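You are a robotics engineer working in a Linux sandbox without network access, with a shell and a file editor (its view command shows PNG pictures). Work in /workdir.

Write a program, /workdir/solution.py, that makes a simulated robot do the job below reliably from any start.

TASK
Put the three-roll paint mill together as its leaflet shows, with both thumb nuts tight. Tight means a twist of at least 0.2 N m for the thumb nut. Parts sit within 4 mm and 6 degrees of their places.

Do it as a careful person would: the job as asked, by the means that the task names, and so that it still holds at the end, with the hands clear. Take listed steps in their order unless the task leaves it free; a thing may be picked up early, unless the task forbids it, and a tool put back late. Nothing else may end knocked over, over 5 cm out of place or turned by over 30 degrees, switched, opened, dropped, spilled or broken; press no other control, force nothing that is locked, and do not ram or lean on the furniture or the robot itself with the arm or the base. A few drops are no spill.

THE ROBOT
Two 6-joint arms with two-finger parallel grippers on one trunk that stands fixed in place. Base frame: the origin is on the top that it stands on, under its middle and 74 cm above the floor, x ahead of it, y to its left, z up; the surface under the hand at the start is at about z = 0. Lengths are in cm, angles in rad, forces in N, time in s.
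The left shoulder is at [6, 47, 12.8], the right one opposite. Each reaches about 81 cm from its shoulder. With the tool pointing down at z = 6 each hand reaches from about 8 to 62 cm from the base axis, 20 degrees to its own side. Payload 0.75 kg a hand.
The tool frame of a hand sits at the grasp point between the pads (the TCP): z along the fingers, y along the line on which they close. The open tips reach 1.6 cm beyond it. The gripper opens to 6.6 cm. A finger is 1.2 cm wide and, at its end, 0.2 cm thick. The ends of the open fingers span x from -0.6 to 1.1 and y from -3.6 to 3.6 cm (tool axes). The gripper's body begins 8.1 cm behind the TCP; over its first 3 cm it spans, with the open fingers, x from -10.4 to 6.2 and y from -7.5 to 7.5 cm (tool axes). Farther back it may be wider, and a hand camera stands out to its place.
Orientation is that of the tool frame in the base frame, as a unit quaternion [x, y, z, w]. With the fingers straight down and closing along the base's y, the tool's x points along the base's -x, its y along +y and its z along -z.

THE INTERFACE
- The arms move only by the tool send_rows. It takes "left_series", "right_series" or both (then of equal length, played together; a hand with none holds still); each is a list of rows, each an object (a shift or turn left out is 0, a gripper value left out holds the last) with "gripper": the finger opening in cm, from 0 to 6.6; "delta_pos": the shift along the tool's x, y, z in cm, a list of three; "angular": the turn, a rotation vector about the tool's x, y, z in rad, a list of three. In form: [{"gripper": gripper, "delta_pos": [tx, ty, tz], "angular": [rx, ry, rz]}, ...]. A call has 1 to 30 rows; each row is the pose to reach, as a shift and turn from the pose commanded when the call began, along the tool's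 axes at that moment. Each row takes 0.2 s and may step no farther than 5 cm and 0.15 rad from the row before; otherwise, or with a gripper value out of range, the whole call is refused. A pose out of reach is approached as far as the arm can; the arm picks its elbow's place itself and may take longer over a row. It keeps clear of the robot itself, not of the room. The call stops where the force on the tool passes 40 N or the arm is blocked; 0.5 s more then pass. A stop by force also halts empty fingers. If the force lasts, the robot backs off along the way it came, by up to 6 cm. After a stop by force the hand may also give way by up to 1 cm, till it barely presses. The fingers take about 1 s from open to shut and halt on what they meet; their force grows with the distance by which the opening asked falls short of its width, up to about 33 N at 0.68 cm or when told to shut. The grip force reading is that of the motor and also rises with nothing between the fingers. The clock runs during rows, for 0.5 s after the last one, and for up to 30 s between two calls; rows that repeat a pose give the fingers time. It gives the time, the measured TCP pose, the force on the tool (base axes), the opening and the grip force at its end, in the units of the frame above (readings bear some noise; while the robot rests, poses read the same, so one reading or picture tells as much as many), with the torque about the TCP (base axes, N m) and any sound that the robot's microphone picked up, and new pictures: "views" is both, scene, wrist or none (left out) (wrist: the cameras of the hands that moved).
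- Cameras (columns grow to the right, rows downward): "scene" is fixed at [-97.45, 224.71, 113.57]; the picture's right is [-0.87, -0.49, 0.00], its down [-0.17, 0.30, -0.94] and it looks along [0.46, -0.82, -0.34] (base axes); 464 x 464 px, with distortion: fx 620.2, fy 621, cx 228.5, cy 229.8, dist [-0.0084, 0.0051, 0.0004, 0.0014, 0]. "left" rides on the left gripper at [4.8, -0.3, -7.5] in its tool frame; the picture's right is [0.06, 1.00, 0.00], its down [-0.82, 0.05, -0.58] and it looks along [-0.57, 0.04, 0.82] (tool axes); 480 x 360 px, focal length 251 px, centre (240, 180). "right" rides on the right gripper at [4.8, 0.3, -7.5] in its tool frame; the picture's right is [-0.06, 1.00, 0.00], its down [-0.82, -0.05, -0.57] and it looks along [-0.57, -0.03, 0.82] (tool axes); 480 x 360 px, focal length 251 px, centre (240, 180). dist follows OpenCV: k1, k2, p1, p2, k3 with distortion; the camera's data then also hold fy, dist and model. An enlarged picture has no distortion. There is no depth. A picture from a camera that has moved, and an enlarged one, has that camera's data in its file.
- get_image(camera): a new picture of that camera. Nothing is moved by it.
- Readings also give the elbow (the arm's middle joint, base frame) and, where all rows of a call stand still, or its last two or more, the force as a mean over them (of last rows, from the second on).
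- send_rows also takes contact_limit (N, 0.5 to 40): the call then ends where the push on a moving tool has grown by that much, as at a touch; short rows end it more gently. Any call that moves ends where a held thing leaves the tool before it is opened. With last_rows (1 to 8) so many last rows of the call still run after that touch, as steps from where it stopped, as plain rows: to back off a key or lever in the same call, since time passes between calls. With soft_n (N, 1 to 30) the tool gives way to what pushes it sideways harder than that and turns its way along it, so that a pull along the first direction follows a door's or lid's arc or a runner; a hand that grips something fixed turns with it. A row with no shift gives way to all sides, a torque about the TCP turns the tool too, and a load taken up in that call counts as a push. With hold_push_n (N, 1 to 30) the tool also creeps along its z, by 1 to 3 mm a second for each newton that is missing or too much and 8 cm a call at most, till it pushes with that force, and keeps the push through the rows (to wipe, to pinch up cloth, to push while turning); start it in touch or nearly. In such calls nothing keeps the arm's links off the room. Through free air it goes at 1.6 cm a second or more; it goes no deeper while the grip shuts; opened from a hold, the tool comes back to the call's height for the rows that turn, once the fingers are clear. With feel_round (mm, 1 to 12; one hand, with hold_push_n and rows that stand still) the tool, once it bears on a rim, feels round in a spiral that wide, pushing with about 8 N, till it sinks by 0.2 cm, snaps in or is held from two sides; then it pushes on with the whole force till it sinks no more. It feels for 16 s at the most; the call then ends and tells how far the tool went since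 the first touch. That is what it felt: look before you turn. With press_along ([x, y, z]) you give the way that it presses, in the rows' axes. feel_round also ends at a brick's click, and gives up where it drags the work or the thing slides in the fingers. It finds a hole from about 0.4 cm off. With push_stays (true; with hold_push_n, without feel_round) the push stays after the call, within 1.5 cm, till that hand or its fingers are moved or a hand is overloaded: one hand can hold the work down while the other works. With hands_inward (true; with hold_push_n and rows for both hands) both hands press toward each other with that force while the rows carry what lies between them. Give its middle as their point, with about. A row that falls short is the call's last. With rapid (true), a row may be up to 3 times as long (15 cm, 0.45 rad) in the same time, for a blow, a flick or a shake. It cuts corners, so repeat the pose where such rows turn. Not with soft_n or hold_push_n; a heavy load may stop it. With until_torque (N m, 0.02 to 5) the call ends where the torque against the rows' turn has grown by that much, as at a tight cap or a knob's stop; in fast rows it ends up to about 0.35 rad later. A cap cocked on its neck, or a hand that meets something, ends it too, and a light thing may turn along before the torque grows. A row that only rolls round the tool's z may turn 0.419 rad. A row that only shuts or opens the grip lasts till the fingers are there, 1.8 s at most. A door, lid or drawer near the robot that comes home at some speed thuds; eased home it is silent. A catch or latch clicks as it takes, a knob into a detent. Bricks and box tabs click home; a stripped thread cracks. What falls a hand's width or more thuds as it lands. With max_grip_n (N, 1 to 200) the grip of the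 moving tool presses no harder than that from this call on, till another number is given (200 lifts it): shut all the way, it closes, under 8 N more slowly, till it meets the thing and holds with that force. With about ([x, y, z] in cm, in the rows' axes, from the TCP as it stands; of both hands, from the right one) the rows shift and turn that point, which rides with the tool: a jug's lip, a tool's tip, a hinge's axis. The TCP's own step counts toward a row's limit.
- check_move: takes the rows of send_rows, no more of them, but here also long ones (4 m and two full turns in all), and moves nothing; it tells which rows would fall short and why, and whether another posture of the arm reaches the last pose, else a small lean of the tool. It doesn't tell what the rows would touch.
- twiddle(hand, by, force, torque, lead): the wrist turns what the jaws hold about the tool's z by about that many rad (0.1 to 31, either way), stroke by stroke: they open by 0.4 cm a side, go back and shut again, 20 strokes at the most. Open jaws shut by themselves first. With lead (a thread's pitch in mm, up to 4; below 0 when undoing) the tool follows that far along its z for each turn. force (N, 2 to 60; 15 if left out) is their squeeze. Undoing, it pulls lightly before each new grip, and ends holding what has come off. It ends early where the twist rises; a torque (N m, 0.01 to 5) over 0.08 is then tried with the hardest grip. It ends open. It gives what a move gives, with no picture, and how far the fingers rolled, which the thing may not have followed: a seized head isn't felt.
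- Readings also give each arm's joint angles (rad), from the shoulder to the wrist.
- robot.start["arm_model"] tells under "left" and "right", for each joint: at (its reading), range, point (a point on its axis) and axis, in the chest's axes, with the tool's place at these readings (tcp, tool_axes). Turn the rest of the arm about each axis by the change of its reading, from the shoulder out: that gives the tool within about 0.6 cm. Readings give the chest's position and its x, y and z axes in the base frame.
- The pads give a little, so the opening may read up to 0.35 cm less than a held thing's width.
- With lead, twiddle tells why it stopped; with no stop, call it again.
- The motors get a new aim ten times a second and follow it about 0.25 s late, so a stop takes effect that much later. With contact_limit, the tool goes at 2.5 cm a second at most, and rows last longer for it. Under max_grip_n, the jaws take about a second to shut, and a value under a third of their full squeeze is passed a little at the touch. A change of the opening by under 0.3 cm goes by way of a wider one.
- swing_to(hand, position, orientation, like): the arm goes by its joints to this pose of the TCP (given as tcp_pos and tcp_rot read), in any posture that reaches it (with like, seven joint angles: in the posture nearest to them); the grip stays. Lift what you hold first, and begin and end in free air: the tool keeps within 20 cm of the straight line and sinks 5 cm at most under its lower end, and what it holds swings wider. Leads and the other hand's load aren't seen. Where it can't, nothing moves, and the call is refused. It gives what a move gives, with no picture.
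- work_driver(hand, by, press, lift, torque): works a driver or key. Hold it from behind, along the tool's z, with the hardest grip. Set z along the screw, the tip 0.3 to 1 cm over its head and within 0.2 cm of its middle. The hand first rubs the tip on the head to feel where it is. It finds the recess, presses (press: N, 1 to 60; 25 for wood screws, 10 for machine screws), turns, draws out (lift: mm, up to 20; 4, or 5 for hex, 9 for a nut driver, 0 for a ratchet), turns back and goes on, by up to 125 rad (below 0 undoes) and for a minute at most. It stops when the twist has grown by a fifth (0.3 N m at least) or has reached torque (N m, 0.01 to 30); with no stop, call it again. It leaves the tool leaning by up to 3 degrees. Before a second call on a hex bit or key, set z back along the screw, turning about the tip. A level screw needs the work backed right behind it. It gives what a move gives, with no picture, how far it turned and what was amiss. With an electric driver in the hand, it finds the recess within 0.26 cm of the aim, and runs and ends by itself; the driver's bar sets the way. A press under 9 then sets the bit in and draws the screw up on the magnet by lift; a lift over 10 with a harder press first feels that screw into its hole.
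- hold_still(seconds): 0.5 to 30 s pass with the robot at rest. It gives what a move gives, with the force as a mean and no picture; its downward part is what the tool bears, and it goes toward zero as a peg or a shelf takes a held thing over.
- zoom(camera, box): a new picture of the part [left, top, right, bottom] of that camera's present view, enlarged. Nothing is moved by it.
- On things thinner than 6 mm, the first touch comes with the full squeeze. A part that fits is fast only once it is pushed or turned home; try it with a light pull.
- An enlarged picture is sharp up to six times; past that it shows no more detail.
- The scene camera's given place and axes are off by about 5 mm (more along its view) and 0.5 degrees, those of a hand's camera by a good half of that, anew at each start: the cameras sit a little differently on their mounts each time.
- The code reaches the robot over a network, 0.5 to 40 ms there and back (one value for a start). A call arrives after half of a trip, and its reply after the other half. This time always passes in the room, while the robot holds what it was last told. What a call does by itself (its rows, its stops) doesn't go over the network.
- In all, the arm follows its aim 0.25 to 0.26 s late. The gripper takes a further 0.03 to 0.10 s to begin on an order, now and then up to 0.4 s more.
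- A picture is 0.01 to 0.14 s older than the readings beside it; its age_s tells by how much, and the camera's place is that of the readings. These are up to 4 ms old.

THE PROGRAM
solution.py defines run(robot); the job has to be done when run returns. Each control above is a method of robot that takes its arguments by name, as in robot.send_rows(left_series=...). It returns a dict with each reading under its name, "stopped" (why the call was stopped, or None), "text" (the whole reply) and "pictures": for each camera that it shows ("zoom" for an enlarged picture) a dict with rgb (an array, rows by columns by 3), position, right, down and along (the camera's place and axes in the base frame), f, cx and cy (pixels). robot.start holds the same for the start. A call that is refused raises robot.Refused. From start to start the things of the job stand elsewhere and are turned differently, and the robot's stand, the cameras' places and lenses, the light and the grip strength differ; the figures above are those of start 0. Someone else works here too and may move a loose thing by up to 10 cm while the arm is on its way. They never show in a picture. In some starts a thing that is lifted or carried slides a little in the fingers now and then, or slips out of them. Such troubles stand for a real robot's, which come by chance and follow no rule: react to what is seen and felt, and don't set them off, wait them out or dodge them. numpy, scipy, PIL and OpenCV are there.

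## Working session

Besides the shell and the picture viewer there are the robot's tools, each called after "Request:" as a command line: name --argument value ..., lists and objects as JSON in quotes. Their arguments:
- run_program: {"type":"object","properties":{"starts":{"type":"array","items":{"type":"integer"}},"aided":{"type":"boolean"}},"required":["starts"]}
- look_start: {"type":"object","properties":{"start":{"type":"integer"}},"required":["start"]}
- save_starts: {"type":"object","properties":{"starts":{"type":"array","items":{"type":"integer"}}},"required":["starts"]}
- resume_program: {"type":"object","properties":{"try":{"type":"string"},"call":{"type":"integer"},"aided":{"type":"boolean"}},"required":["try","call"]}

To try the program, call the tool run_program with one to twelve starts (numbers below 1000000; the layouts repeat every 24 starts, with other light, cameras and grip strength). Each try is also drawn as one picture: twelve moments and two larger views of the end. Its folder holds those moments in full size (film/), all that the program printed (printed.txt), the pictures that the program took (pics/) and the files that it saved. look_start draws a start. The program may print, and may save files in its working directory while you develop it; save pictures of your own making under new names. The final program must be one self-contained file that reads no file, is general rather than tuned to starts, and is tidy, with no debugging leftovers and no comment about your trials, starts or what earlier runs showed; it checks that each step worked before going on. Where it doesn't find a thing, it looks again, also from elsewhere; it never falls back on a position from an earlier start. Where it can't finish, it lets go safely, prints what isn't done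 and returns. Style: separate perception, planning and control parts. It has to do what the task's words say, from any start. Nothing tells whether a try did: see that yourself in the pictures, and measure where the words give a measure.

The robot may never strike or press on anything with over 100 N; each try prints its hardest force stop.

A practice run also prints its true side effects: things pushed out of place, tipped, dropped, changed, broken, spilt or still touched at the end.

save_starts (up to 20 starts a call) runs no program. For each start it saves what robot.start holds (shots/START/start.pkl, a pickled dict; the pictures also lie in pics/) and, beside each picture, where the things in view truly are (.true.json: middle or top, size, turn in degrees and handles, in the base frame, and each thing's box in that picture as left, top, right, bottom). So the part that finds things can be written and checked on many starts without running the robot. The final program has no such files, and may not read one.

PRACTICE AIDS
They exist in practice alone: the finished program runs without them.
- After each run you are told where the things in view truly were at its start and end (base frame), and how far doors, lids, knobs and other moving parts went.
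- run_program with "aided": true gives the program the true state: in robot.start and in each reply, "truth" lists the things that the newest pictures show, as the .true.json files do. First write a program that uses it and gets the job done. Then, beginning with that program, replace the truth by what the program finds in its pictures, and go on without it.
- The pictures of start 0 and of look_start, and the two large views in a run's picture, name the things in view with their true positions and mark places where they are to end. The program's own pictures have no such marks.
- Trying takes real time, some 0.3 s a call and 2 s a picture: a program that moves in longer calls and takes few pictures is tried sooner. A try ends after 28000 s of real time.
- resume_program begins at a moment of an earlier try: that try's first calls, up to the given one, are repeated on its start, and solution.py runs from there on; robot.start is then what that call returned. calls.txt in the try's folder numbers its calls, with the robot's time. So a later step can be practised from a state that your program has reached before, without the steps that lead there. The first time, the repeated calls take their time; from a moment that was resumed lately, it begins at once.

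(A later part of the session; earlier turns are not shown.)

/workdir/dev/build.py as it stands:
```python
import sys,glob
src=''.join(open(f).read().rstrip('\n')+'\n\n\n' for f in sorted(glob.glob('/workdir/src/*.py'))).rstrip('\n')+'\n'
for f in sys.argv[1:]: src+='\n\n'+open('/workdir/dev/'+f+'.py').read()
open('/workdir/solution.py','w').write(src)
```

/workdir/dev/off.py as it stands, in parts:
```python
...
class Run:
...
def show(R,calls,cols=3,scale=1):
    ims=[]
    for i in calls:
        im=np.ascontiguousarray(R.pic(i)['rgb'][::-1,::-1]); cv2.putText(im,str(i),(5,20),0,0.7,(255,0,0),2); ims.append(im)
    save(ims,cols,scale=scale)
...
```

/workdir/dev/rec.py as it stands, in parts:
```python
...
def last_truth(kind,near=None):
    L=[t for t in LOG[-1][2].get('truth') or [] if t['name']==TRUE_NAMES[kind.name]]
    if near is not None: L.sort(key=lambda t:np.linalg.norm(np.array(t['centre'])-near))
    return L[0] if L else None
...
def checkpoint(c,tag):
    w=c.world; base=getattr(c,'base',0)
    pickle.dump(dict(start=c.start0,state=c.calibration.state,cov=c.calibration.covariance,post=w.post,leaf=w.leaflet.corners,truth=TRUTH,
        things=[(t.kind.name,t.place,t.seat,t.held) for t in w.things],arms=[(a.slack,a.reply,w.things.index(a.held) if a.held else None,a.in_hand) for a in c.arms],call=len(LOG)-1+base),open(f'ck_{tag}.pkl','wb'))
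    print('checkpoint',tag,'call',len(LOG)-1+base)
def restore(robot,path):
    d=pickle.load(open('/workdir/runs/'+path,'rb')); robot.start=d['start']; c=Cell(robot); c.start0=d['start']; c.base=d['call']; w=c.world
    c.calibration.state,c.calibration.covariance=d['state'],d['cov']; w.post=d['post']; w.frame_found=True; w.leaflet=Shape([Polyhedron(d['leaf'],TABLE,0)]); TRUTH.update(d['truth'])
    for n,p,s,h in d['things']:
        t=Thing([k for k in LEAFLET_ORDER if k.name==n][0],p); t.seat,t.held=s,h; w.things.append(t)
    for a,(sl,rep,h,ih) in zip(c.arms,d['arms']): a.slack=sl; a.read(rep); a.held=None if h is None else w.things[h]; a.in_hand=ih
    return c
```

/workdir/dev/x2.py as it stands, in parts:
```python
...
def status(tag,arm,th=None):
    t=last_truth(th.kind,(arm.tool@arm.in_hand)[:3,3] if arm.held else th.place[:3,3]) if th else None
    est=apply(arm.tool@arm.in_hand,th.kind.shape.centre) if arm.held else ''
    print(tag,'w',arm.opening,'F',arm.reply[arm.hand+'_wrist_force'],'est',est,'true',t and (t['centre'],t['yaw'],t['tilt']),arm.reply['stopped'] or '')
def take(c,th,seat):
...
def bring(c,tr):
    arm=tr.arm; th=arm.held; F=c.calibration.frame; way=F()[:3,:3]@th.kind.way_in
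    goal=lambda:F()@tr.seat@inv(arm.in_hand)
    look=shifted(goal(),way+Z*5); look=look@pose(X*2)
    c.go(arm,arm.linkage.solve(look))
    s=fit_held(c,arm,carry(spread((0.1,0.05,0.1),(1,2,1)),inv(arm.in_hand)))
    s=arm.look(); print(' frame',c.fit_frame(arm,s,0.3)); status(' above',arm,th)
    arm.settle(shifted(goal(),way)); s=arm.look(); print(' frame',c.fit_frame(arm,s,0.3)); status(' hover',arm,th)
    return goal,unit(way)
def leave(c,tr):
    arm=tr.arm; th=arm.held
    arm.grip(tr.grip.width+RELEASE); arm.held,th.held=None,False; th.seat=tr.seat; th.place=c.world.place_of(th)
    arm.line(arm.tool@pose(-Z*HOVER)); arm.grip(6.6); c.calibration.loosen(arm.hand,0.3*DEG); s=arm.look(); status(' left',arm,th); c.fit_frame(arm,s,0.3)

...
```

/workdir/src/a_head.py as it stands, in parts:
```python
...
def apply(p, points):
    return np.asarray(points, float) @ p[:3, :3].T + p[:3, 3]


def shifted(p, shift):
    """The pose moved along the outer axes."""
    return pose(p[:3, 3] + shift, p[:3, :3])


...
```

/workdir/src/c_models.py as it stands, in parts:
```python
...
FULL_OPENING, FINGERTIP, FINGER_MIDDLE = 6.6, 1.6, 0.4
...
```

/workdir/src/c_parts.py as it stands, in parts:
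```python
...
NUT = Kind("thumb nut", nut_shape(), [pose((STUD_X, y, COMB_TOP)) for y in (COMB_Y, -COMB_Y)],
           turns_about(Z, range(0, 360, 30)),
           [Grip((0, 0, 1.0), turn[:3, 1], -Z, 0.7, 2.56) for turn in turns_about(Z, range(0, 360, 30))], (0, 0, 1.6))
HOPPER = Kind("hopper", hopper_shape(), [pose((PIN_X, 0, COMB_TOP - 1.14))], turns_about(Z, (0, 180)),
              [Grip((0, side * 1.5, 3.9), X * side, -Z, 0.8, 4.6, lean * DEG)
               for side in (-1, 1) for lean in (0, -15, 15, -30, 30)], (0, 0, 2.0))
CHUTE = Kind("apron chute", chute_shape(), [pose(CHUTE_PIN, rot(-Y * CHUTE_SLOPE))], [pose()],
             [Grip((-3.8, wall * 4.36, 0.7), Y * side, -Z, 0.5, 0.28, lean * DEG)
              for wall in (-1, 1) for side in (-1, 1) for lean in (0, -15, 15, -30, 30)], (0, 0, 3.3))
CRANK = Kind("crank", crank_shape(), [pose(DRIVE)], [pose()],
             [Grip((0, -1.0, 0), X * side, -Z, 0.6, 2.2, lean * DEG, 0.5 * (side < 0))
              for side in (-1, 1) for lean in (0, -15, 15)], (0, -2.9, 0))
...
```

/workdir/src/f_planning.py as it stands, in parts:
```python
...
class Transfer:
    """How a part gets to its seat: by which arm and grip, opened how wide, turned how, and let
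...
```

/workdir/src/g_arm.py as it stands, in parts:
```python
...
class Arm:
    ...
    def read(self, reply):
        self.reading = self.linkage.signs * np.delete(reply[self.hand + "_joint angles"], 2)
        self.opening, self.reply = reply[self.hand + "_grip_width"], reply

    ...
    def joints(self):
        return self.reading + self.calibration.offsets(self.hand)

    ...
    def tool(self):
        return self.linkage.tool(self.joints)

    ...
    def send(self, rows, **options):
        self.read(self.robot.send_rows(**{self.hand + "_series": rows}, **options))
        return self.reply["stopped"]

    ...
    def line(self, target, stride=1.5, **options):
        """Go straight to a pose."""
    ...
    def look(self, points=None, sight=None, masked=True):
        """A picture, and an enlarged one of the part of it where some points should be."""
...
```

Request:
resume_program --try "016_start0" --call 273 --aided true

```text
start 0: the program ran to its end; ended at 520 s after 69 calls; force stops 0; side effects: rm nut1 is still touched; picture: runs/018_start0/film.png
truly, at the start (base frame, cm): two-gear roll middle [34.9, 17.5, 3.4], turned -90.0 degrees; brass-gear roll middle [16.3, 6.5, 2.3], turned -59.0 degrees; black-gear roll middle [20.3, 23.2, 2.0], turned -116.0 degrees; bearing comb middle [14.8, -24.5, 1.9], turned -96.0 degrees; bearing comb middle [46.4, -25.5, 1.9], turned -5.0 degrees; steel hopper middle [33.6, -22.6, 2.0], turned -108.0 degrees; steel apron chute middle [45.0, -43.0, 0.9], turned 86.0 degrees; roll mill crank middle [33.4, -34.0, 5.1], turned 90.0 degrees; thumb nut middle [49.7, -2.7, 0.8], turned 137.0 degrees; thumb nut middle [25.7, -23.3, 0.8], turned 88.0 degrees; piston middle [32.4, 32.5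, 4.1], turned -90.0 degrees; palm knob middle [23.9, 34.0, 1.2], turned 90.0 degrees; steel barrel middle [33.4, 40.5, 3.1], turned -90.0 degrees; leaflet middle [64.8, -10.5, 13.3], turned -90.0 degrees; brass screw cap middle [24.4, 41.0, 0.8], turned 90.0 degrees
truly, at the end (base frame, cm): two-gear roll middle [33.4, -4.1, 7.3], turned -90.0 degrees; brass-gear roll middle [37.5, -4.5, 7.3], turned -90.0 degrees; black-gear roll middle [29.3, -3.6, 7.3], turned -90.0 degrees; bearing comb middle [33.4, 1.7, 9.8], turned -89.0 degrees; bearing comb middle [33.4, -9.7, 9.8], turned -90.0 degrees; steel hopper middle [33.6, -22.6, 2.0], turned -108.0 degrees; steel apron chute middle [45.0, -43.0, 0.9], turned 86.0 degrees; roll mill crank middle [33.4, -34.0, 5.1], turned 90.0 degrees; thumb nut middle [49.7, -2.7, 0.8], turned 137.0 degrees; thumb nut middle [31.3, -9.6, 11.3], turned 15.0 degrees; steel barrel middle [33.4, 40.5, 3.1], turned -90.0 degrees; leaflet middle [64.8, -10.5, 13.3], turned -90.0 degrees; brass screw cap middle [24.4, 41.0, 0.8], turned 90.0 degrees; piston middle [32.4, 32.5, 4.1], turned -90.0 degrees; palm knob middle [23.9, 34.0, 1.2], turned 90.0 degrees; leaflet middle [59.8, 53.0, 13.3], turned -90.0 degrees
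[-3.05 -1.82  0.03 -3.05 -1.83 -3.05] [3.05 1.22 3.11 3.05 2.2  3.05] [ 0.97  0.3   1.5   0.    1.29 -0.07]
start t 343.8 q6 -0.07 w 2.27 tip [-0.05 -0.21  1.05] F [-0.1, -2.5, 14.5] T 0.07 (12.1, 38.0) 
first t 349.7 q6 2.62 w 2.27 tip [0.08 0.23 0.91] F [6.8, 8.7, 1.1] T 0.03 (12.0, -116.0) 
pull t 350.7 q6 2.62 w 2.27 tip [0.04 0.16 1.  ] F [-0.3, 0.7, -17.8] T 0.04 (12.0, -117.0) 
  shut t 364.7 q6 -2.61 w 2.41 tip [ 0.08 -0.01  0.79] F [3.5, 5.3, 0.2] T 0.05 (12.0, -116.0) 
stroke t 375.4 q6 2.62 w 2.41 tip [0.01 0.04 0.68] F [6.9, 7.7, 0.2] T 0.08 (11.9, -59.0) 
  shut t 388.7 q6 -2.61 w 2.41 tip [0.02 0.01 0.62] F [4.3, 7.7, 0.3] T -0.02 (11.9, -57.0) 
stroke t 399.4 q6 2.62 w 2.27 tip [0.02 0.07 0.56] F [7.1, 10.4, -0.4] T 0.07 (11.8, 18.0) 
  shut t 412.8 q6 -2.61 w 2.41 tip [-0.01  0.02  0.6 ] F [3.2, 6.8, 0.5] T -0.04 (11.8, 18.0) 
stroke t 423.4 q6 2.62 w 2.38 tip [0.01 0.01 0.53] F [6.4, 8.9, -0.3] T 0.07 (11.7, 76.0) 
  shut t 436.7 q6 -2.62 w 2.45 tip [0.13 0.05 0.65] F [3.4, 8.7, -0.3] T 0.02 (11.7, 77.0) 
stroke t 448.1 q6 2.63 w 2.41 tip [0.06 0.1  0.66] F [6.9, 10.2, 0.2] T 0.08 (11.6, 140.0) 
  shut t 461.5 q6 -2.61 w 2.27 tip [ 0.04 -0.04  0.68] F [2.3, 6.5, -0.1] T 0.01 (11.6, 139.0) 
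stroke t 472.1 q6 2.62 w 2.27 tip [ 0.   -0.04  0.53] F [6.5, 9.0, 0.5] T 0.08 (11.5, -162.0) 
  shut t 485.2 q6 -2.61 w 2.45 tip [-0.01 -0.03  0.71] F [1.5, 5.8, 0.9] T -0.06 (11.5, -161.0) 
stroke t 496.1 q6 2.62 w 2.41 tip [-0.01 -0.05  0.54] F [5.0, 8.8, 0.3] T 0.07 (11.4, -103.0) 
  shut t 509.3 q6 -2.61 w 2.41 tip [0.2  0.04 0.54] F [3.2, 10.4, -0.2] T -0.05 (11.4, -100.0) 
stroke t 518.6 q6 1.96 w 2.3 tip [ 0.15 -0.18  0.52] F [-0.5, -2.4, 0.7] T -0.03 (11.3, 15.0) stopped in row 20 (right hand): the torque grew by the amount asked; the commanded pose is now the measured one
checkpoint nut3 call 341
   >> stopped in row 20 (right hand): the torque grew by the amount asked; the commanded pose is now the measured one | stopped in row 20 (right hand): the torque grew by the amount asked; the commanded pose is now the measured one
still t 520.1 q6 1.96 w 2.3 tip [ 0.15 -0.18  0.52] F [-0.1, -0.7, -0.7] T 0.08 (11.3, 15.0) 
cpu 1
```

```bash
cd /workdir; cat > dev/x3.py <<'E'
@recorded
def run(robot):
    c=restore(robot,'018_start0/ck_nut3.pkl'); arm=c.right; th=arm.held
    for k in range(22):
        arm.send([{'angular':[0,0,0.04]}]*3); r=arm.reply; arm.look(); t=last_truth(NUT,arm.tool[:3,3])
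        print(k,'q6 %.3f'%arm.joints[5],arm.opening,r['right_wrist_torque'],r['right_gripper_force'],t['yaw'],r['stopped'] or '',[ (k,v) for k,v in r.items() if 'sound' in k or 'heard' in k])
E
python3 dev/build.py rec x1 x2 x3
```

```text
(no output)
```

Request:
resume_program --try "018_start0" --call 341 --aided true

```text
start 0: the program ran to its end; ended at 543 s after 44 calls; force stops 0; side effects: rm nut1 is still touched; picture: runs/019_start0/film.png
truly, at the start (base frame, cm): two-gear roll middle [34.9, 17.5, 3.4], turned -90.0 degrees; brass-gear roll middle [16.3, 6.5, 2.3], turned -59.0 degrees; black-gear roll middle [20.3, 23.2, 2.0], turned -116.0 degrees; bearing comb middle [14.8, -24.5, 1.9], turned -96.0 degrees; bearing comb middle [46.4, -25.5, 1.9], turned -5.0 degrees; steel hopper middle [33.6, -22.6, 2.0], turned -108.0 degrees; steel apron chute middle [45.0, -43.0, 0.9], turned 86.0 degrees; roll mill crank middle [33.4, -34.0, 5.1], turned 90.0 degrees; thumb nut middle [49.7, -2.7, 0.8], turned 137.0 degrees; thumb nut middle [25.7, -23.3, 0.8], turned 88.0 degrees; piston middle [32.4, 32.5, 4.1], turned -90.0 degrees; palm knob middle [23.9, 34.0, 1.2], turned 90.0 degrees; steel barrel middle [33.4, 40.5, 3.1], turned -90.0 degrees; leaflet middle [64.8, -10.5, 13.3], turned -90.0 degrees; brass screw cap middle [24.4, 41.0, 0.8], turned 90.0 degrees
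truly, at the end (base frame, cm): two-gear roll middle [33.4, -4.1, 7.3], turned -90.0 degrees; brass-gear roll middle [37.5, -4.5, 7.3], turned -90.0 degrees; black-gear roll middle [29.3, -3.6, 7.3], turned -90.0 degrees; bearing comb middle [33.4, 1.7, 9.8], turned -89.0 degrees; bearing comb middle [33.4, -9.7, 9.8], turned -90.0 degrees; steel hopper middle [33.6, -22.6, 2.0], turned -108.0 degrees; steel apron chute middle [45.0, -43.0, 0.9], turned 86.0 degrees; roll mill crank middle [33.4, -34.0, 5.1], turned 90.0 degrees; thumb nut middle [49.7, -2.7, 0.8], turned 137.0 degrees; thumb nut middle [31.4, -9.6, 11.3], turned 11.0 degrees; steel barrel middle [33.4, 40.5, 3.1], turned -90.0 degrees; brass screw cap middle [24.4, 41.0, 0.8], turned 90.0 degrees; leaflet middle [64.8, -10.5, 13.3], turned -90.0 degrees; piston middle [32.4, 32.5, 4.1], turned -90.0 degrees; palm knob middle [23.9, 34.0, 1.2], turned 90.0 degrees; leaflet middle [59.8, 53.0, 13.3], turned -90.0 degrees
0 q6 1.978 2.3 [0.18, -0.17, 0.45] 32.8 15.0  []
1 q6 2.013 2.3 [-0.01, -0.18, 0.5] 33.0 14.0  []
2 q6 2.059 2.34 [0.06, -0.24, 0.43] 32.8 14.0  []
3 q6 2.097 2.38 [-0.09, 0.2, 0.45] 32.8 14.0  []
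4 q6 2.139 2.38 [0.02, -0.06, 0.42] 32.4 13.0  []
5 q6 2.179 2.38 [0.07, -0.15, 0.41] 33.0 13.0  []
6 q6 2.214 2.41 [-0.12, -0.16, 0.43] 32.9 13.0  []
7 q6 2.254 2.41 [-0.18, 0.1, 0.47] 33.5 13.0  []
8 q6 2.306 2.38 [-0.27, 0.05, 0.15] 32.8 13.0  []
9 q6 2.341 2.38 [-0.17, 0.06, 0.22] 33.2 13.0  []
10 q6 2.378 2.34 [-0.08, -0.07, 0.16] 32.7 13.0  []
11 q6 2.425 2.3 [-0.1, 0.08, 0.26] 33.3 13.0  []
12 q6 2.458 2.27 [-0.02, 0.01, 0.32] 33.3 13.0  []
13 q6 2.500 2.23 [0.08, -0.03, 0.33] 32.9 13.0  []
14 q6 2.542 2.23 [-0.08, 0.18, 0.29] 33.3 12.0  []
15 q6 2.582 2.23 [0.05, 0.06, 0.44] 33.2 12.0  []
16 q6 2.619 2.23 [0.17, -0.03, 0.47] 33.1 12.0  []
17 q6 2.657 2.23 [0.14, 0.03, 0.48] 33.0 12.0  []
18 q6 2.694 2.23 [0.19, 0.02, 0.44] 33.5 12.0  []
19 q6 2.734 2.2 [-0.27, 0.26, 0.64] 33.2 11.0  []
20 q6 2.778 2.12 [-0.17, 0.23, 0.43] 33.1 11.0  []
21 q6 2.828 2.05 [0.08, 0.12, 0.09] 33.3 11.0  []
cpu 0
```

```bash
cd /workdir
cat > dev/x3.py <<'E'
def say(r): print('   >>',r['stopped'],'|',r['text'].split('chest axes')[1][54:].replace('\n',' '))
@recorded
def run(robot):
    c=restore(robot,'014_start0/ck_combs.pkl')
    th=[t for t in c.world.things if t.kind is HOPPER][0]
    tr=take(c,th,HOPPER.seats[0]); arm=tr.arm; goal,way=bring(c,tr)
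    checkpoint(c,'hop1')
    for h in (1.4,1.0,0.6,0.2,-0.3,-0.8):
        arm.line(shifted(goal(),way*h),pressing=True,stride=0.3); arm.look(); print(h,arm.tool[:3,3]-goal()[:3,3],end=''); status('',arm,th)
    checkpoint(c,'hop2')
E
python3 dev/build.py rec x1 x2 x3
```

```text
(no output)
```

Request:
resume_program --try "014_start0" --call 229 --aided true

```text
start 0: the program ran to its end; ended at 349 s after 35 calls; force stops 0; side effects: rm hopper is still touched; picture: runs/020_start0/film.png
truly, at the start (base frame, cm): two-gear roll middle [34.9, 17.5, 3.4], turned -90.0 degrees; brass-gear roll middle [16.3, 6.5, 2.3], turned -59.0 degrees; black-gear roll middle [20.3, 23.2, 2.0], turned -116.0 degrees; bearing comb middle [14.8, -24.5, 1.9], turned -96.0 degrees; bearing comb middle [46.4, -25.5, 1.9], turned -5.0 degrees; steel hopper middle [33.6, -22.6, 2.0], turned -108.0 degrees; steel apron chute middle [45.0, -43.0, 0.9], turned 86.0 degrees; roll mill crank middle [33.4, -34.0, 5.1], turned 90.0 degrees; thumb nut middle [49.7, -2.7, 0.8], turned 137.0 degrees; thumb nut middle [25.7, -23.3, 0.8], turned 88.0 degrees; piston middle [32.4, 32.5, 4.1], turned -90.0 degrees; palm knob middle [23.9, 34.0, 1.2], turned 90.0 degrees; steel barrel middle [33.4, 40.5, 3.1], turned -90.0 degrees; leaflet middle [64.8, -10.5, 13.3], turned -90.0 degrees; brass screw cap middle [24.4, 41.0, 0.8], turned 90.0 degrees
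truly, at the end (base frame, cm): two-gear roll middle [33.4, -4.1, 7.3], turned -90.0 degrees; brass-gear roll middle [37.5, -4.5, 7.3], turned -90.0 degrees; black-gear roll middle [29.3, -3.6, 7.3], turned -90.0 degrees; bearing comb middle [33.4, 1.7, 9.8], turned -89.0 degrees; bearing comb middle [33.4, -9.6, 9.8], turned -89.0 degrees; steel hopper middle [35.7, -3.9, 11.5], turned 90.0 degrees; steel apron chute middle [45.0, -43.0, 0.9], turned 86.0 degrees; roll mill crank middle [33.4, -34.0, 5.1], turned 90.0 degrees; thumb nut middle [49.7, -2.7, 0.8], turned 137.0 degrees; thumb nut middle [25.7, -23.3, 0.8], turned 88.0 degrees; leaflet middle [64.8, -10.5, 13.3], turned -90.0 degrees; steel barrel middle [33.4, 40.5, 3.1], turned -90.0 degrees; brass screw cap middle [24.4, 41.0, 0.8], turned 90.0 degrees; piston middle [32.4, 32.5, 4.1], turned -90.0 degrees; palm knob middle [23.9, 34.0, 1.2], turned 90.0 degrees; leaflet middle [59.8, 53.0, 13.3], turned -90.0 degrees
hopper right grip [0.  1.1 4.7] [  0.   0. -90.] open 6.6 short 0.0 turn [  0.   0. 180.]
   fit 0.73 n1036 [-0.21 -0.58 -0.11] [-0.1  0.5 -1. ]
 off [-0.12 -0.05  0.04]
   fit 0.85 n450 [0.03 0.03 0.1 ] [ 0.1 -0.2  0.1]
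 lifted w 4.43 F [0.4, -0.2, -4.2] est [ 33.19 -23.06   6.77] true ([33.6, -22.5, 6.9], -108.0, 0) 
   fit 0.80 n450 [0.01 0.01 0.02] [ 0.   0.1 -0.1]
   fit 0.51 n212 [0.02 0.01 0.03] [-0.  -0.1 -0. ]
 frame True
 above w 4.43 F [-5.8, -7.7, -5.4] est [35.61 -6.59 17.99] true ([35.7, -6.0, 18.1], 90.0, 1) 
   fit 0.77 n159 [0.03 0.02 0.05] [ 0.1 -0.   0. ]
 frame True
 hover w 4.43 F [0.2, -0.8, -4.5] est [35.52 -4.74 12.96] true ([35.6, -4.1, 13.1], 90.0, 1) 
checkpoint hop1 call 252
1.4 [-0.05 -0.01  1.35] w 4.43 F [7.3, 9.5, 0.8] est [35.51 -4.59 12.59] true ([35.7, -4.0, 12.7], 90.0, 0) 
1.0 [-0.07 -0.03  1.27] w 4.43 F [5.3, 7.1, 1.1] est [35.5  -4.61 12.51] true ([35.7, -4.0, 12.6], 90.0, 0) 
0.6 [-0.05  0.    0.66] w 4.43 F [0.6, 3.0, 2.4] est [35.52 -4.58 11.9 ] true ([35.7, -3.9, 12.1], 90.0, 1) 
0.2 [-0.02  0.04  0.36] w 4.43 F [0.5, 2.3, 2.1] est [35.55 -4.53 11.6 ] true ([35.7, -3.9, 11.7], 90.0, 1) 
-0.3 [-0.04  0.01  0.13] w 4.43 F [2.2, 4.8, 9.6] est [35.53 -4.56 11.37] true ([35.7, -3.9, 11.5], 90.0, 0) 
-0.8 [ 0.03 -0.03  0.08] w 4.43 F [1.5, 2.9, 11.9] est [35.62 -4.58 11.33] true ([35.7, -3.9, 11.5], 90.0, 0) 
checkpoint hop2 call 264
cpu 1
```

```bash
cd /workdir; cat > dev/x3.py <<'E'
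def say(r): print('   >>',r['stopped'],'|',r['text'].split('chest axes')[1][54:].replace('\n',' '))
@recorded
def run(robot):
    c=restore(robot,'020_start0/ck_hop2.pkl'); arm=c.right
    leave(c,Transfer(arm,HOPPER.grips[0],0,HOPPER.seats[0],0))
    checkpoint(c,'hop3')
    th=[t for t in c.world.things if t.kind is CHUTE][0]
    tr=take(c,th,CHUTE.seats[0]); arm=tr.arm; goal,way=bring(c,tr)
    checkpoint(c,'ch1')
    for h in (2.4,1.8,1.2,0.6,0.1,-0.4):
        arm.line(shifted(goal(),way*h),pressing=True,stride=0.3); arm.look(); print(h,arm.tool[:3,3]-goal()[:3,3],end=''); status('',arm,th)
    checkpoint(c,'ch2')
    leave(c,tr)
    checkpoint(c,'ch3')
E
python3 dev/build.py rec x1 x2 x3
```

```text
(no output)
```

Request:
resume_program --try "020_start0" --call 264 --aided true

```text
start 0: the program ran to its end; ended at 392 s after 41 calls; force stops 0; side effects: none; picture: runs/021_start0/film.png
truly, at the start (base frame, cm): two-gear roll middle [34.9, 17.5, 3.4], turned -90.0 degrees; brass-gear roll middle [16.3, 6.5, 2.3], turned -59.0 degrees; black-gear roll middle [20.3, 23.2, 2.0], turned -116.0 degrees; bearing comb middle [14.8, -24.5, 1.9], turned -96.0 degrees; bearing comb middle [46.4, -25.5, 1.9], turned -5.0 degrees; steel hopper middle [33.6, -22.6, 2.0], turned -108.0 degrees; steel apron chute middle [45.0, -43.0, 0.9], turned 86.0 degrees; roll mill crank middle [33.4, -34.0, 5.1], turned 90.0 degrees; thumb nut middle [49.7, -2.7, 0.8], turned 137.0 degrees; thumb nut middle [25.7, -23.3, 0.8], turned 88.0 degrees; piston middle [32.4, 32.5, 4.1], turned -90.0 degrees; palm knob middle [23.9, 34.0, 1.2], turned 90.0 degrees; steel barrel middle [33.4, 40.5, 3.1], turned -90.0 degrees; leaflet middle [64.8,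 -10.5, 13.3], turned -90.0 degrees; brass screw cap middle [24.4, 41.0, 0.8], turned 90.0 degrees
truly, at the end (base frame, cm): two-gear roll middle [33.4, -4.1, 7.3], turned -90.0 degrees; black-gear roll middle [29.3, -3.6, 7.3], turned -90.0 degrees; bearing comb middle [33.4, 1.7, 9.8], turned -89.0 degrees; steel hopper middle [35.7, -3.9, 11.5], turned 90.0 degrees; steel apron chute middle [23.4, -3.7, 4.9], turned -90.0 degrees; thumb nut middle [49.7, -2.7, 0.8], turned 137.0 degrees; thumb nut middle [25.7, -23.3, 0.8], turned 88.0 degrees; steel barrel middle [33.4, 40.5, 3.1], turned -90.0 degrees; brass screw cap middle [24.4, 41.0, 0.8], turned 90.0 degrees; piston middle [32.4, 32.5, 4.1], turned -90.0 degrees; palm knob middle [23.9, 34.0, 1.2], turned 90.0 degrees; leaflet middle [59.8, 53.0, 13.3], turned -90.0 degrees; brass nozzle middle [23.9, 69.2, 2.9], turned -90.0 degrees; tube socket middle [40.9, 72.0, 2.1], turned -90.0 degrees; yoke middle [33.4, 72.8, 1.6], turned -90.0 degrees; empty paint tube middle [23.9, 75.2, 4.5], turned -90.0 degrees
 left w 6.59 F [-6.0, -8.4, -3.3] est  true ([35.7, -3.9, 11.5], 90.0, 0) 
   fit 0.68 n203 [ 0.01 -0.07 -0.03] [-0.1 -0.   0.1]
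checkpoint hop3 call 268
apron chute right grip [-4.2  -4.36  1.8 ] [  0.   0. 180.] open 2.2800000000000002 short 0.0 turn [  0. -29.   0.]
   fit 0.58 n810 [ 0.99  0.58 -0.14] [ 0.  -0.1 -0.8]
 off [-0.06 -0.02  0.01]
   fit 0.87 n319 [-0.37 -0.04 -0.17] [-0.7 -0.5 -0.1]
 lifted w 0.22 F [0.5, -0.1, -5.1] est [ 44.14 -43.57   5.29] true ([44.9, -43.0, 5.7], 86.0, 0) 
   fit 0.79 n313 [-0.01  0.04  0.15] [ 1.2  0.4 -0. ]
   fit 0.73 n101 [ 0.03 -0.06 -0.02] [ 0.1  0.1 -0.2]
 frame True
 above w 0.22 F [2.2, 7.6, -0.9] est [24.87 -4.53 13.76] true ([24.9, -4.1, 13.9], -89.0, 30) 
   fit 0.76 n108 [0.07 0.05 0.01] [ 0. -0.  0.]
 frame True
 hover w 0.22 F [0.8, 0.8, -4.5] est [23.22 -4.47  8.16] true ([23.3, -4.0, 8.2], -90.0, 29) 
checkpoint ch1 call 289
2.4 [-0.01  0.09  2.62] w 0.22 F [0.3, 0.7, 1.8] est [23.32 -4.36  7.45] true ([23.4, -3.8, 7.5], -90.0, 29) 
1.8 [0.02 0.13 1.97] w 0.22 F [0.4, 0.4, 1.9] est [23.35 -4.32  6.79] true ([23.4, -3.8, 7.0], -90.0, 29) 
1.2 [0.09 0.11 1.48] w 0.22 F [-0.7, 1.4, 2.0] est [23.42 -4.33  6.3 ] true ([23.5, -3.8, 6.4], -90.0, 29) 
0.6 [0.07 0.18 0.83] w 0.22 F [1.0, 1.2, 1.6] est [23.42 -4.28  5.65] true ([23.5, -3.8, 5.7], -90.0, 29) 
0.1 [0.06 0.17 0.37] w 0.22 F [1.7, 1.4, 2.5] est [23.4  -4.28  5.2 ] true ([23.4, -3.7, 5.3], -90.0, 30) 
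-0.4 [ 0.04  0.23 -0.07] w 0.22 F [-1.5, 0.5, 2.5] est [23.38 -4.21  4.76] true ([23.5, -3.7, 4.9], -90.0, 30) 
checkpoint ch2 call 301
 left w 6.55 F [0.3, 2.8, -1.4] est  true ([23.4, -3.7, 4.9], -90.0, 30) 
   fit 0.75 n249 [ 0.04 -0.08 -0.05] [-0.1 -0.1 -0. ]
checkpoint ch3 call 305
cpu 1
```

```bash
cd /workdir; cat > dev/x3.py <<'E'
def say(r): print('   >>',r['stopped'],'|',r['text'].split('chest axes')[1][54:].replace('\n',' '))
@recorded
def run(robot):
    c=restore(robot,'021_start0/ck_ch3.pkl')
    th=[t for t in c.world.things if t.kind is CRANK][0]
    tr=take(c,th,CRANK.seats[0]); arm=tr.arm; goal,way=bring(c,tr)
    checkpoint(c,'cr1')
    for h in (2.4,2.0,1.5,1.0,0.5,0,-0.5,-1):
        arm.line(shifted(goal(),way*h),pressing=True,stride=0.3); arm.look(apply(arm.tool@arm.in_hand,CRANK.shape.corners)); print(h,arm.tool[:3,3]-goal()[:3,3],end=''); status('',arm,th)
    checkpoint(c,'cr2')
E
python3 dev/build.py rec x1 x2 x3
```

```text
(no output)
```

Request:
resume_program --try "021_start0" --call 305 --aided true

```text
start 0: the program ran to its end; ended at 439 s after 47 calls; force stops 0; side effects: rm crank is still touched; picture: runs/022_start0/film.png
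truly, at the start (base frame, cm): two-gear roll middle [34.9, 17.5, 3.4], turned -90.0 degrees; brass-gear roll middle [16.3, 6.5, 2.3], turned -59.0 degrees; black-gear roll middle [20.3, 23.2, 2.0], turned -116.0 degrees; bearing comb middle [14.8, -24.5, 1.9], turned -96.0 degrees; bearing comb middle [46.4, -25.5, 1.9], turned -5.0 degrees; steel hopper middle [33.6, -22.6, 2.0], turned -108.0 degrees; steel apron chute middle [45.0, -43.0, 0.9], turned 86.0 degrees; roll mill crank middle [33.4, -34.0, 5.1], turned 90.0 degrees; thumb nut middle [49.7, -2.7, 0.8], turned 137.0 degrees; thumb nut middle [25.7, -23.3, 0.8], turned 88.0 degrees; piston middle [32.4, 32.5, 4.1], turned -90.0 degrees; palm knob middle [23.9, 34.0, 1.2], turned 90.0 degrees; steel barrel middle [33.4, 40.5, 3.1], turned -90.0 degrees; leaflet middle [64.8, -10.5, 13.3], turned -90.0 degrees; brass screw cap middle [24.4, 41.0, 0.8], turned 90.0 degrees
truly, at the end (base frame, cm): two-gear roll middle [33.4, -4.1, 7.3], turned -90.0 degrees; brass-gear roll middle [37.5, -4.5, 7.3], turned -90.0 degrees; black-gear roll middle [29.3, -3.6, 7.3], turned -90.0 degrees; bearing comb middle [33.4, 1.7, 9.8], turned -89.0 degrees; steel hopper middle [35.7, -3.9, 11.5], turned 90.0 degrees; steel apron chute middle [23.4, -3.7, 4.9], turned -90.0 degrees; roll mill crank middle [42.0, -17.3, 4.9], turned 172.0 degrees; thumb nut middle [49.7, -2.7, 0.8], turned 137.0 degrees; leaflet middle [64.8, -10.5, 13.3], turned -90.0 degrees; steel barrel middle [33.4, 40.5, 3.1], turned -90.0 degrees; brass screw cap middle [24.4, 41.0, 0.8], turned 90.0 degrees; piston middle [32.4, 32.5, 4.1], turned -90.0 degrees; palm knob middle [23.9, 34.0, 1.2], turned 90.0 degrees; leaflet middle [59.8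, 53.0, 13.3], turned -90.0 degrees; brass nozzle middle [23.9, 69.2, 2.9], turned -90.0 degrees; tube socket middle [40.9, 72.0, 2.1], turned -90.0 degrees
crank right grip [ 0.  -1.4  1. ] [  0.   0. -90.] open 4.2 short 0.0 turn [0. 0. 0.]
   fit 0.47 n190 [-0.56 -0.32 -0.07] [ 0.7  0.9 -0.5]
 off [-0.02  0.12 -0.03]
   fit 0.54 n66 [ 0.01 -0.   -0.06] [-4.9 -0.3  0.1]
 lifted w 2.09 F [5.5, 3.1, -1.3] est [ 32.9  -37.25   5.41] true ([33.5, -36.8, 5.4], 32.0, 90) 
   fit 0.61 n62 [-0.01 -0.06 -0.06] [-0.6  0.3  0. ]
   fit 0.68 n136 [-0.12  0.24  0.08] [ 0.  -0.1  0.3]
 frame True
 above w 2.09 F [-6.1, -9.0, -1.5] est [ 41.62 -17.82   9.94] true ([41.8, -17.1, 10.1], -111.0, 88) 
   fit 0.53 n163 [ 0.01 -0.01  0.01] [ 0.1 -0.  -0. ]
 frame True
 hover w 1.94 F [1.4, 2.6, -4.8] est [ 41.13 -18.74   5.02] true ([40.8, -18.0, 5.4], 174.0, 92) 
checkpoint cr1 call 328
2.4 [-0.15 -2.49 -0.05] w 1.94 F [-5.5, -5.3, -1.7] est [ 41.06 -18.33   5.09] true ([40.8, -17.6, 5.5], 174.0, 91) 
2.0 [-0.04 -2.24 -0.05] w 1.94 F [-5.7, -6.2, -0.9] est [ 41.17 -18.08   5.09] true ([40.8, -17.4, 5.5], 174.0, 91) 
1.5 [ 0.09 -2.26 -0.18] w 1.94 F [-6.9, -9.5, -0.9] est [ 41.29 -18.13   4.97] true ([41.0, -17.4, 5.4], 176.0, 91) 
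1.0 [ 0.29 -2.28 -0.25] w 1.94 F [-8.3, -13.7, -1.1] est [ 41.45 -18.18   4.91] true ([41.1, -17.4, 5.3], 178.0, 90) 
0.5 [ 0.46 -2.25 -0.39] w 1.94 F [-9.6, -16.6, 0.6] est [ 41.62 -18.18   4.78] true ([41.3, -17.4, 5.3], 180.0, 90) 
0 [ 0.71 -2.22 -0.5 ] w 1.94 F [-11.0, -19.6, -0.3] est [ 41.86 -18.16   4.68] true ([41.6, -17.4, 5.1], 177.0, 91) 
-0.5 [ 0.97 -2.18 -0.53] w 1.94 F [-12.0, -22.2, 0.1] est [ 42.1  -18.15   4.66] true ([41.8, -17.4, 5.0], 177.0, 90) 
-1 [ 1.13 -2.19 -0.71] w 1.94 F [-12.4, -24.1, 1.0] est [ 42.25 -18.19   4.49] true ([42.0, -17.3, 4.9], 172.0, 92) 
checkpoint cr2 call 352
cpu 1
```

```bash
cd /workdir; python3 - <<'E'
exec(open('dev/off.py').read())
R=Run('022')
L=[i for i,(n,kw,r) in enumerate(R.log) if r['pictures'] and i]
print(L)
for i in L[:10]: print(i,[t for t in R.log[i][2]['truth'] if 'crank' in t['name']])
show(R,[L[0],L[1],L[2],L[3],L[5],L[7]],cols=3)
E
```

```text
[5, 6, 14, 17, 18, 23, 25, 26, 28, 29, 31, 32, 34, 35, 37, 38, 40, 41, 43, 44, 46, 47]
5 [{'name': 'roll mill crank', 'centre': [33.4, -34.0, 5.1], 'size': [6.4, 2.2, 4.8], 'yaw': 90.0, 'tilt': 90, 'foot_top_z': [1.9, 8.4]}]
6 [{'name': 'roll mill crank', 'centre': [33.4, -34.0, 5.1], 'size': [6.4, 2.2, 4.8], 'yaw': 90.0, 'tilt': 90, 'foot_top_z': [1.9, 8.4]}]
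14 [{'name': 'roll mill crank', 'centre': [33.5, -36.8, 5.4], 'size': [6.4, 2.2, 4.8], 'yaw': 32.0, 'tilt': 90, 'foot_top_z': [2.1, 8.6]}]
17 [{'name': 'roll mill crank', 'centre': [41.8, -17.1, 10.1], 'size': [6.4, 2.2, 4.8], 'yaw': -111.0, 'tilt': 88, 'foot_top_z': [6.8, 13.4]}]
18 [{'name': 'roll mill crank', 'centre': [41.8, -17.1, 10.1], 'size': [6.4, 2.2, 4.8], 'yaw': -111.0, 'tilt': 88, 'foot_top_z': [6.8, 13.4]}]
23 [{'name': 'roll mill crank', 'centre': [40.8, -18.0, 5.4], 'size': [6.4, 2.2, 4.8], 'yaw': 174.0, 'tilt': 92, 'foot_top_z': [2.0, 8.9]}]
25 [{'name': 'roll mill crank', 'centre': [40.8, -17.6, 5.5], 'size': [6.4, 2.2, 4.8], 'yaw': 174.0, 'tilt': 91, 'foot_top_z': [2.1, 9.0]}]
26 [{'name': 'roll mill crank', 'centre': [40.8, -17.6, 5.5], 'size': [6.4, 2.2, 4.8], 'yaw': 174.0, 'tilt': 91, 'foot_top_z': [2.1, 9.0]}]
28 [{'name': 'roll mill crank', 'centre': [40.8, -17.4, 5.5], 'size': [6.4, 2.2, 4.8], 'yaw': 174.0, 'tilt': 91, 'foot_top_z': [2.1, 9.0]}]
29 [{'name': 'roll mill crank', 'centre': [40.8, -17.4, 5.5], 'size': [6.4, 2.2, 4.8], 'yaw': 174.0, 'tilt': 91, 'foot_top_z': [2.1, 9.0]}]
```

View /tmp/m0.png

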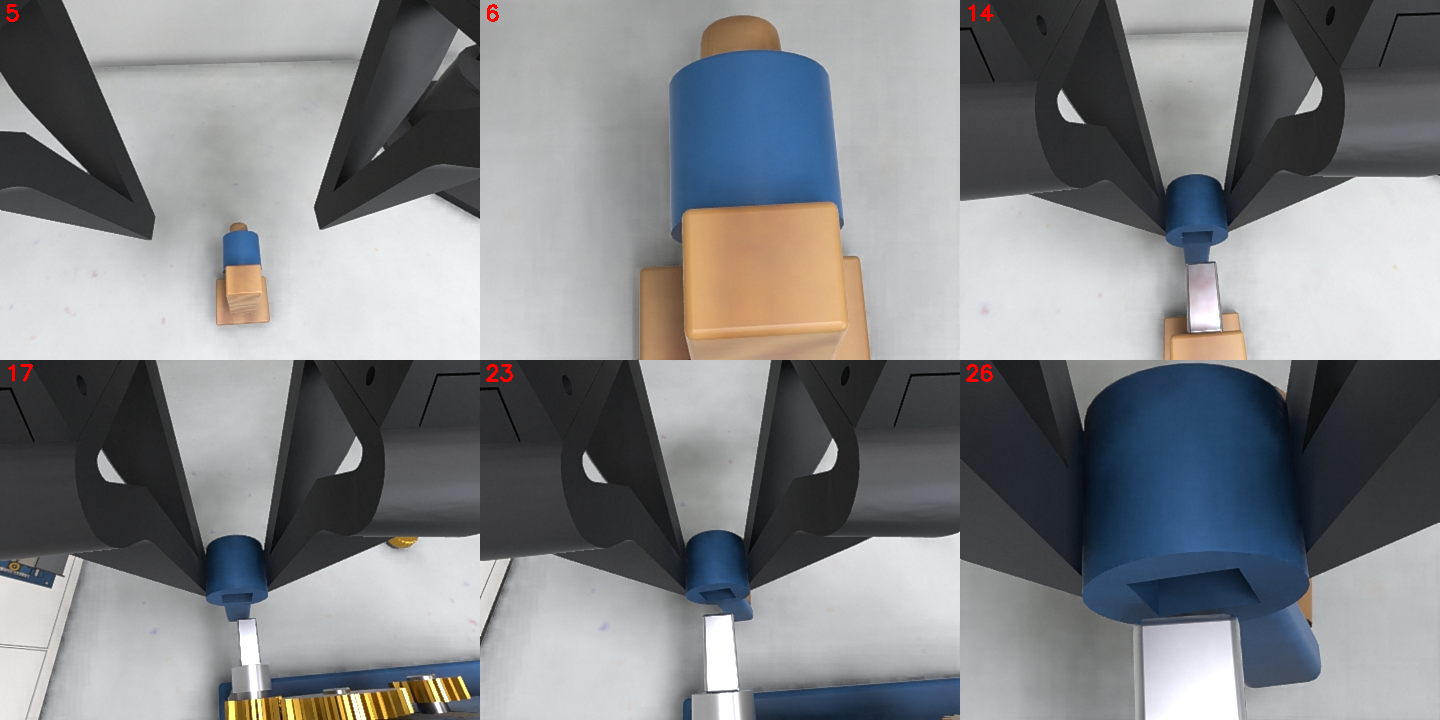

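```bash
cd /workdir; sed -i 's/look=shifted(goal(),way+Z\*5); look=look@pose(X\*2)/look=shifted(goal(),way+Z*5); look=look@pose(X*2) if th.kind is not CRANK else shifted(goal(),way*1.5+Z*2)/' dev/x2.py; python3 dev/build.py rec x1 x2 x3
```

```text
(no output)
```

Request:
resume_program --try "021_start0" --call 305 --aided true

```text
start 0: the program ran to its end; ended at 433 s after 47 calls; force stops 0; side effects: rm crank is still touched; picture: runs/023_start0/film.png
truly, at the start (base frame, cm): two-gear roll middle [34.9, 17.5, 3.4], turned -90.0 degrees; brass-gear roll middle [16.3, 6.5, 2.3], turned -59.0 degrees; black-gear roll middle [20.3, 23.2, 2.0], turned -116.0 degrees; bearing comb middle [14.8, -24.5, 1.9], turned -96.0 degrees; bearing comb middle [46.4, -25.5, 1.9], turned -5.0 degrees; steel hopper middle [33.6, -22.6, 2.0], turned -108.0 degrees; steel apron chute middle [45.0, -43.0, 0.9], turned 86.0 degrees; roll mill crank middle [33.4, -34.0, 5.1], turned 90.0 degrees; thumb nut middle [49.7, -2.7, 0.8], turned 137.0 degrees; thumb nut middle [25.7, -23.3, 0.8], turned 88.0 degrees; piston middle [32.4, 32.5, 4.1], turned -90.0 degrees; palm knob middle [23.9, 34.0, 1.2], turned 90.0 degrees; steel barrel middle [33.4, 40.5, 3.1], turned -90.0 degrees; leaflet middle [64.8, -10.5, 13.3], turned -90.0 degrees; brass screw cap middle [24.4, 41.0, 0.8], turned 90.0 degrees
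truly, at the end (base frame, cm): two-gear roll middle [33.4, -4.1, 7.3], turned -90.0 degrees; brass-gear roll middle [37.5, -4.5, 7.3], turned -90.0 degrees; black-gear roll middle [29.3, -3.6, 7.3], turned -90.0 degrees; bearing comb middle [33.4, 1.7, 9.8], turned -89.0 degrees; bearing comb middle [33.4, -9.6, 9.8], turned -89.0 degrees; steel hopper middle [35.7, -3.9, 11.5], turned 90.0 degrees; steel apron chute middle [23.4, -3.7, 4.9], turned -90.0 degrees; roll mill crank middle [41.6, -15.2, 5.2], turned 0.0 degrees; thumb nut middle [49.7, -2.7, 0.8], turned 137.0 degrees; leaflet middle [64.8, -10.5, 13.3], turned -90.0 degrees; steel barrel middle [33.4, 40.5, 3.1], turned -90.0 degrees; brass screw cap middle [24.4, 41.0, 0.8], turned 90.0 degrees; piston middle [32.4, 32.5, 4.1], turned -90.0 degrees; palm knob middle [23.9, 34.0, 1.2], turned 90.0 degrees; leaflet middle [59.8, 53.0, 13.3], turned -90.0 degrees; brass nozzle middle [23.9, 69.2, 2.9], turned -90.0 degrees
crank right grip [ 0.  -1.4  1. ] [  0.   0. -90.] open 4.2 short 0.0 turn [0. 0. 0.]
   fit 0.47 n190 [-0.56 -0.32 -0.07] [ 0.7  1.  -0.5]
 off [ 0.01 -0.07  0.08]
   fit 0.57 n64 [ 0.01 -0.   -0.03] [-5.5 -0.5  0.1]
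 lifted w 2.09 F [5.3, 2.8, -1.4] est [ 32.77 -37.29   5.36] true ([33.4, -36.8, 5.3], 75.0, 90) 
   fit 0.65 n65 [0.   0.01 0.01] [-1.2 -0.2 -0. ]
   fit 0.69 n26 [-0.18  0.23 -0.14] [-0.   0.2  0.2]
 frame False
 above w 2.09 F [-4.7, -3.1, -1.1] est [ 41.11 -20.42   6.81] true ([41.5, -19.8, 6.7], 81.0, 94) 
   fit 0.66 n204 [-0.09  0.32  0.11] [0.3 0.  0. ]
 frame True
 hover w 2.09 F [6.2, 3.3, -2.3] est [ 41.3  -18.97   5.06] true ([41.6, -18.1, 5.0], 84.0, 96) 
checkpoint cr1 call 328
2.4 [-0.19 -2.47  0.03] w 2.09 F [-5.5, -5.5, -1.7] est [ 41.03 -18.31   5.17] true ([41.3, -17.4, 5.0], 83.0, 96) 
2.0 [-0.12 -2.17  0.01] w 2.09 F [-3.9, -5.5, -1.5] est [ 41.1  -18.02   5.15] true ([41.3, -17.1, 5.0], 83.0, 96) 
1.5 [-0.04 -1.69 -0.04] w 2.09 F [-5.0, -5.0, -1.8] est [ 41.18 -17.53   5.11] true ([41.4, -16.6, 5.0], 83.0, 96) 
1.0 [-0.03 -1.32 -0.04] w 2.09 F [-6.2, -7.1, -1.4] est [ 41.18 -17.16   5.1 ] true ([41.4, -16.3, 5.0], 84.0, 96) 
0.5 [ 0.02 -1.2  -0.04] w 2.09 F [-8.0, -9.9, 1.0] est [ 41.23 -17.06   5.11] true ([41.4, -16.1, 5.0], 85.0, 96) 
0 [-0.01 -1.02 -0.07] w 2.09 F [-10.4, -12.2, 3.3] est [ 41.17 -16.9    5.09] true ([41.4, -16.0, 5.0], 88.0, 95) 
-0.5 [ 0.03 -0.06 -0.06] w 2.02 F [-8.4, -9.7, -0.1] est [ 41.23 -15.94   5.1 ] true ([41.6, -15.2, 5.2], 3.0, 90) 
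-1 [-0.04  0.02 -0.05] w 2.02 F [-11.7, -15.6, 3.4] est [ 41.14 -15.88   5.11] true ([41.6, -15.2, 5.2], 0.0, 90) 
checkpoint cr2 call 352
cpu 1
```

```bash
cd /workdir
python3 - <<'E'
import json,glob,numpy as np
rows={}
for s in range(20):
    T={}
    for f in glob.glob(f'shots/{s}/pics/*.true.json'):
        d=json.load(open(f)); d=d if isinstance(d,list) else d.get('things',d)
        for t in d:
            c=t.get('middle') or t.get('centre') or t.get('top')
            T[(t['name'],tuple(c))]=t
    cr=[k[1] for k in T if 'crank' in k[0]]
    fy=cr[0][1]+30 if cr else None
    print(s,'fy',fy,' '.join('%s(%.0f,%.0f)'%(k[0].split()[-1][:4] if 'roll' not in k[0][-4:] else k[0][:3],k[1][0],k[1][1]) for k in sorted(T) if any(w in k[0] for w in('roll','comb','nut','hopper','chute')) and 'crank' not in k[0]), [k[1][:2] for k in T if k[0]=='leaflet' and k[1][1]<30])
E
```

```text
0 fy -4.0 comb(15,-24) comb(46,-26) bla(20,23) bra(16,6) chut(45,-43) hopp(34,-23) nut(26,-23) nut(50,-3) two(35,18) [(64.8, -10.5)]
1 fy -4.0 comb(17,5) comb(20,-23) bla(42,18) bra(19,17) chut(54,-36) hopp(36,-44) nut(17,-7) nut(22,-37) two(35,18) [(57.7, -3.4)]
2 fy -14.0 comb(20,-57) comb(40,-50) bla(17,-8) bra(51,13) chut(10,-22) hopp(48,-27) nut(22,-34) nut(40,-37) two(18,7) []
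3 fy -4.0 comb(16,-28) comb(36,-21) bla(33,-5) bra(20,8) chut(48,-46) hopp(49,-26) nut(18,-7) nut(22,-41) two(35,18) []
4 fy -9.0 comb(12,-11) comb(22,-45) bla(53,7) bra(20,4) chut(52,-52) hopp(47,-10) nut(14,-20) nut(27,-20) two(35,12) [(64.0, -11.4)]
5 fy -4.0 comb(18,-25) comb(47,-31) bla(53,14) bra(12,-1) chut(34,-41) hopp(45,-19) nut(28,-24) nut(33,-18) two(35,18) []
6 fy -4.0 comb(18,-1) comb(24,-33) bla(42,18) bra(28,17) chut(38,-44) hopp(48,-20) nut(20,-13) nut(40,-27) two(14,17) [(64.3, -6.0)]
7 fy -4.0 comb(17,-36) comb(19,-21) bla(48,16) bra(23,11) chut(46,-44) hopp(44,-23) nut(19,-3) nut(29,-28) two(35,18) []
8 fy -4.0 comb(19,-27) comb(29,-25) bla(46,23) bra(23,11) chut(43,-33) hopp(47,-13) nut(36,-17) nut(44,-47) two(35,18) []
9 fy -4.0 comb(6,-16) comb(31,-24) bla(42,18) bra(23,8) chut(22,-42) hopp(45,-30) nut(18,-1) nut(24,-33) two(35,18) []
10 fy -4.0 comb(33,-48) comb(40,-37) bla(35,-2) bra(20,14) chut(63,-39) hopp(42,-21) nut(25,-38) nut(50,-30) two(43,26) []
11 fy -9.0 comb(46,-51) comb(53,-38) bla(43,4) bra(14,10) chut(30,-44) hopp(38,-22) nut(29,-25) nut(30,-31) two(11,-11) []
12 fy -4.0 comb(15,-18) comb(38,-44) bla(42,9) bra(22,7) chut(55,-34) hopp(45,-19) nut(30,-23) nut(44,-32) two(13,19) [(63.1, -2.0)]
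13 fy -4.0 comb(25,-28) comb(41,-25) bla(47,4) bra(22,8) chut(42,-42) hopp(14,-15) nut(25,-41) nut(49,-30) two(35,18) []
14 fy -4.0 comb(29,-26) comb(43,-23) bla(33,28) bra(18,11) chut(42,-40) hopp(7,-25) nut(18,-15) nut(48,-25) two(49,13) [(63.8, 0.8)]
15 fy -4.0 comb(15,-12) comb(48,-2) bla(33,-4) bra(23,12) chut(43,-43) hopp(44,-24) nut(18,-35) nut(35,-17) two(35,18) []
16 fy -4.0 comb(18,-14) comb(52,3) bla(42,18) bra(18,15) chut(61,-40) hopp(39,-22) nut(34,-38) nut(52,-15) two(35,18) [(65.4, -1.4)]
17 fy -4.0 comb(15,-15) comb(54,-35) bla(51,22) bra(21,15) chut(50,-48) hopp(42,-25) nut(20,-30) nut(33,-46) two(42,10) []
18 fy -4.0 comb(28,-24) comb(33,-44) bla(44,6) bra(19,-6) chut(55,-44) hopp(42,-22) nut(20,-40) nut(46,-40) two(48,-6) []
19 fy -4.0 comb(22,-16) comb(48,6) bla(42,27) bra(28,17) chut(39,-49) hopp(43,-25) nut(36,-38) nut(50,-25) two(13,16) []
```

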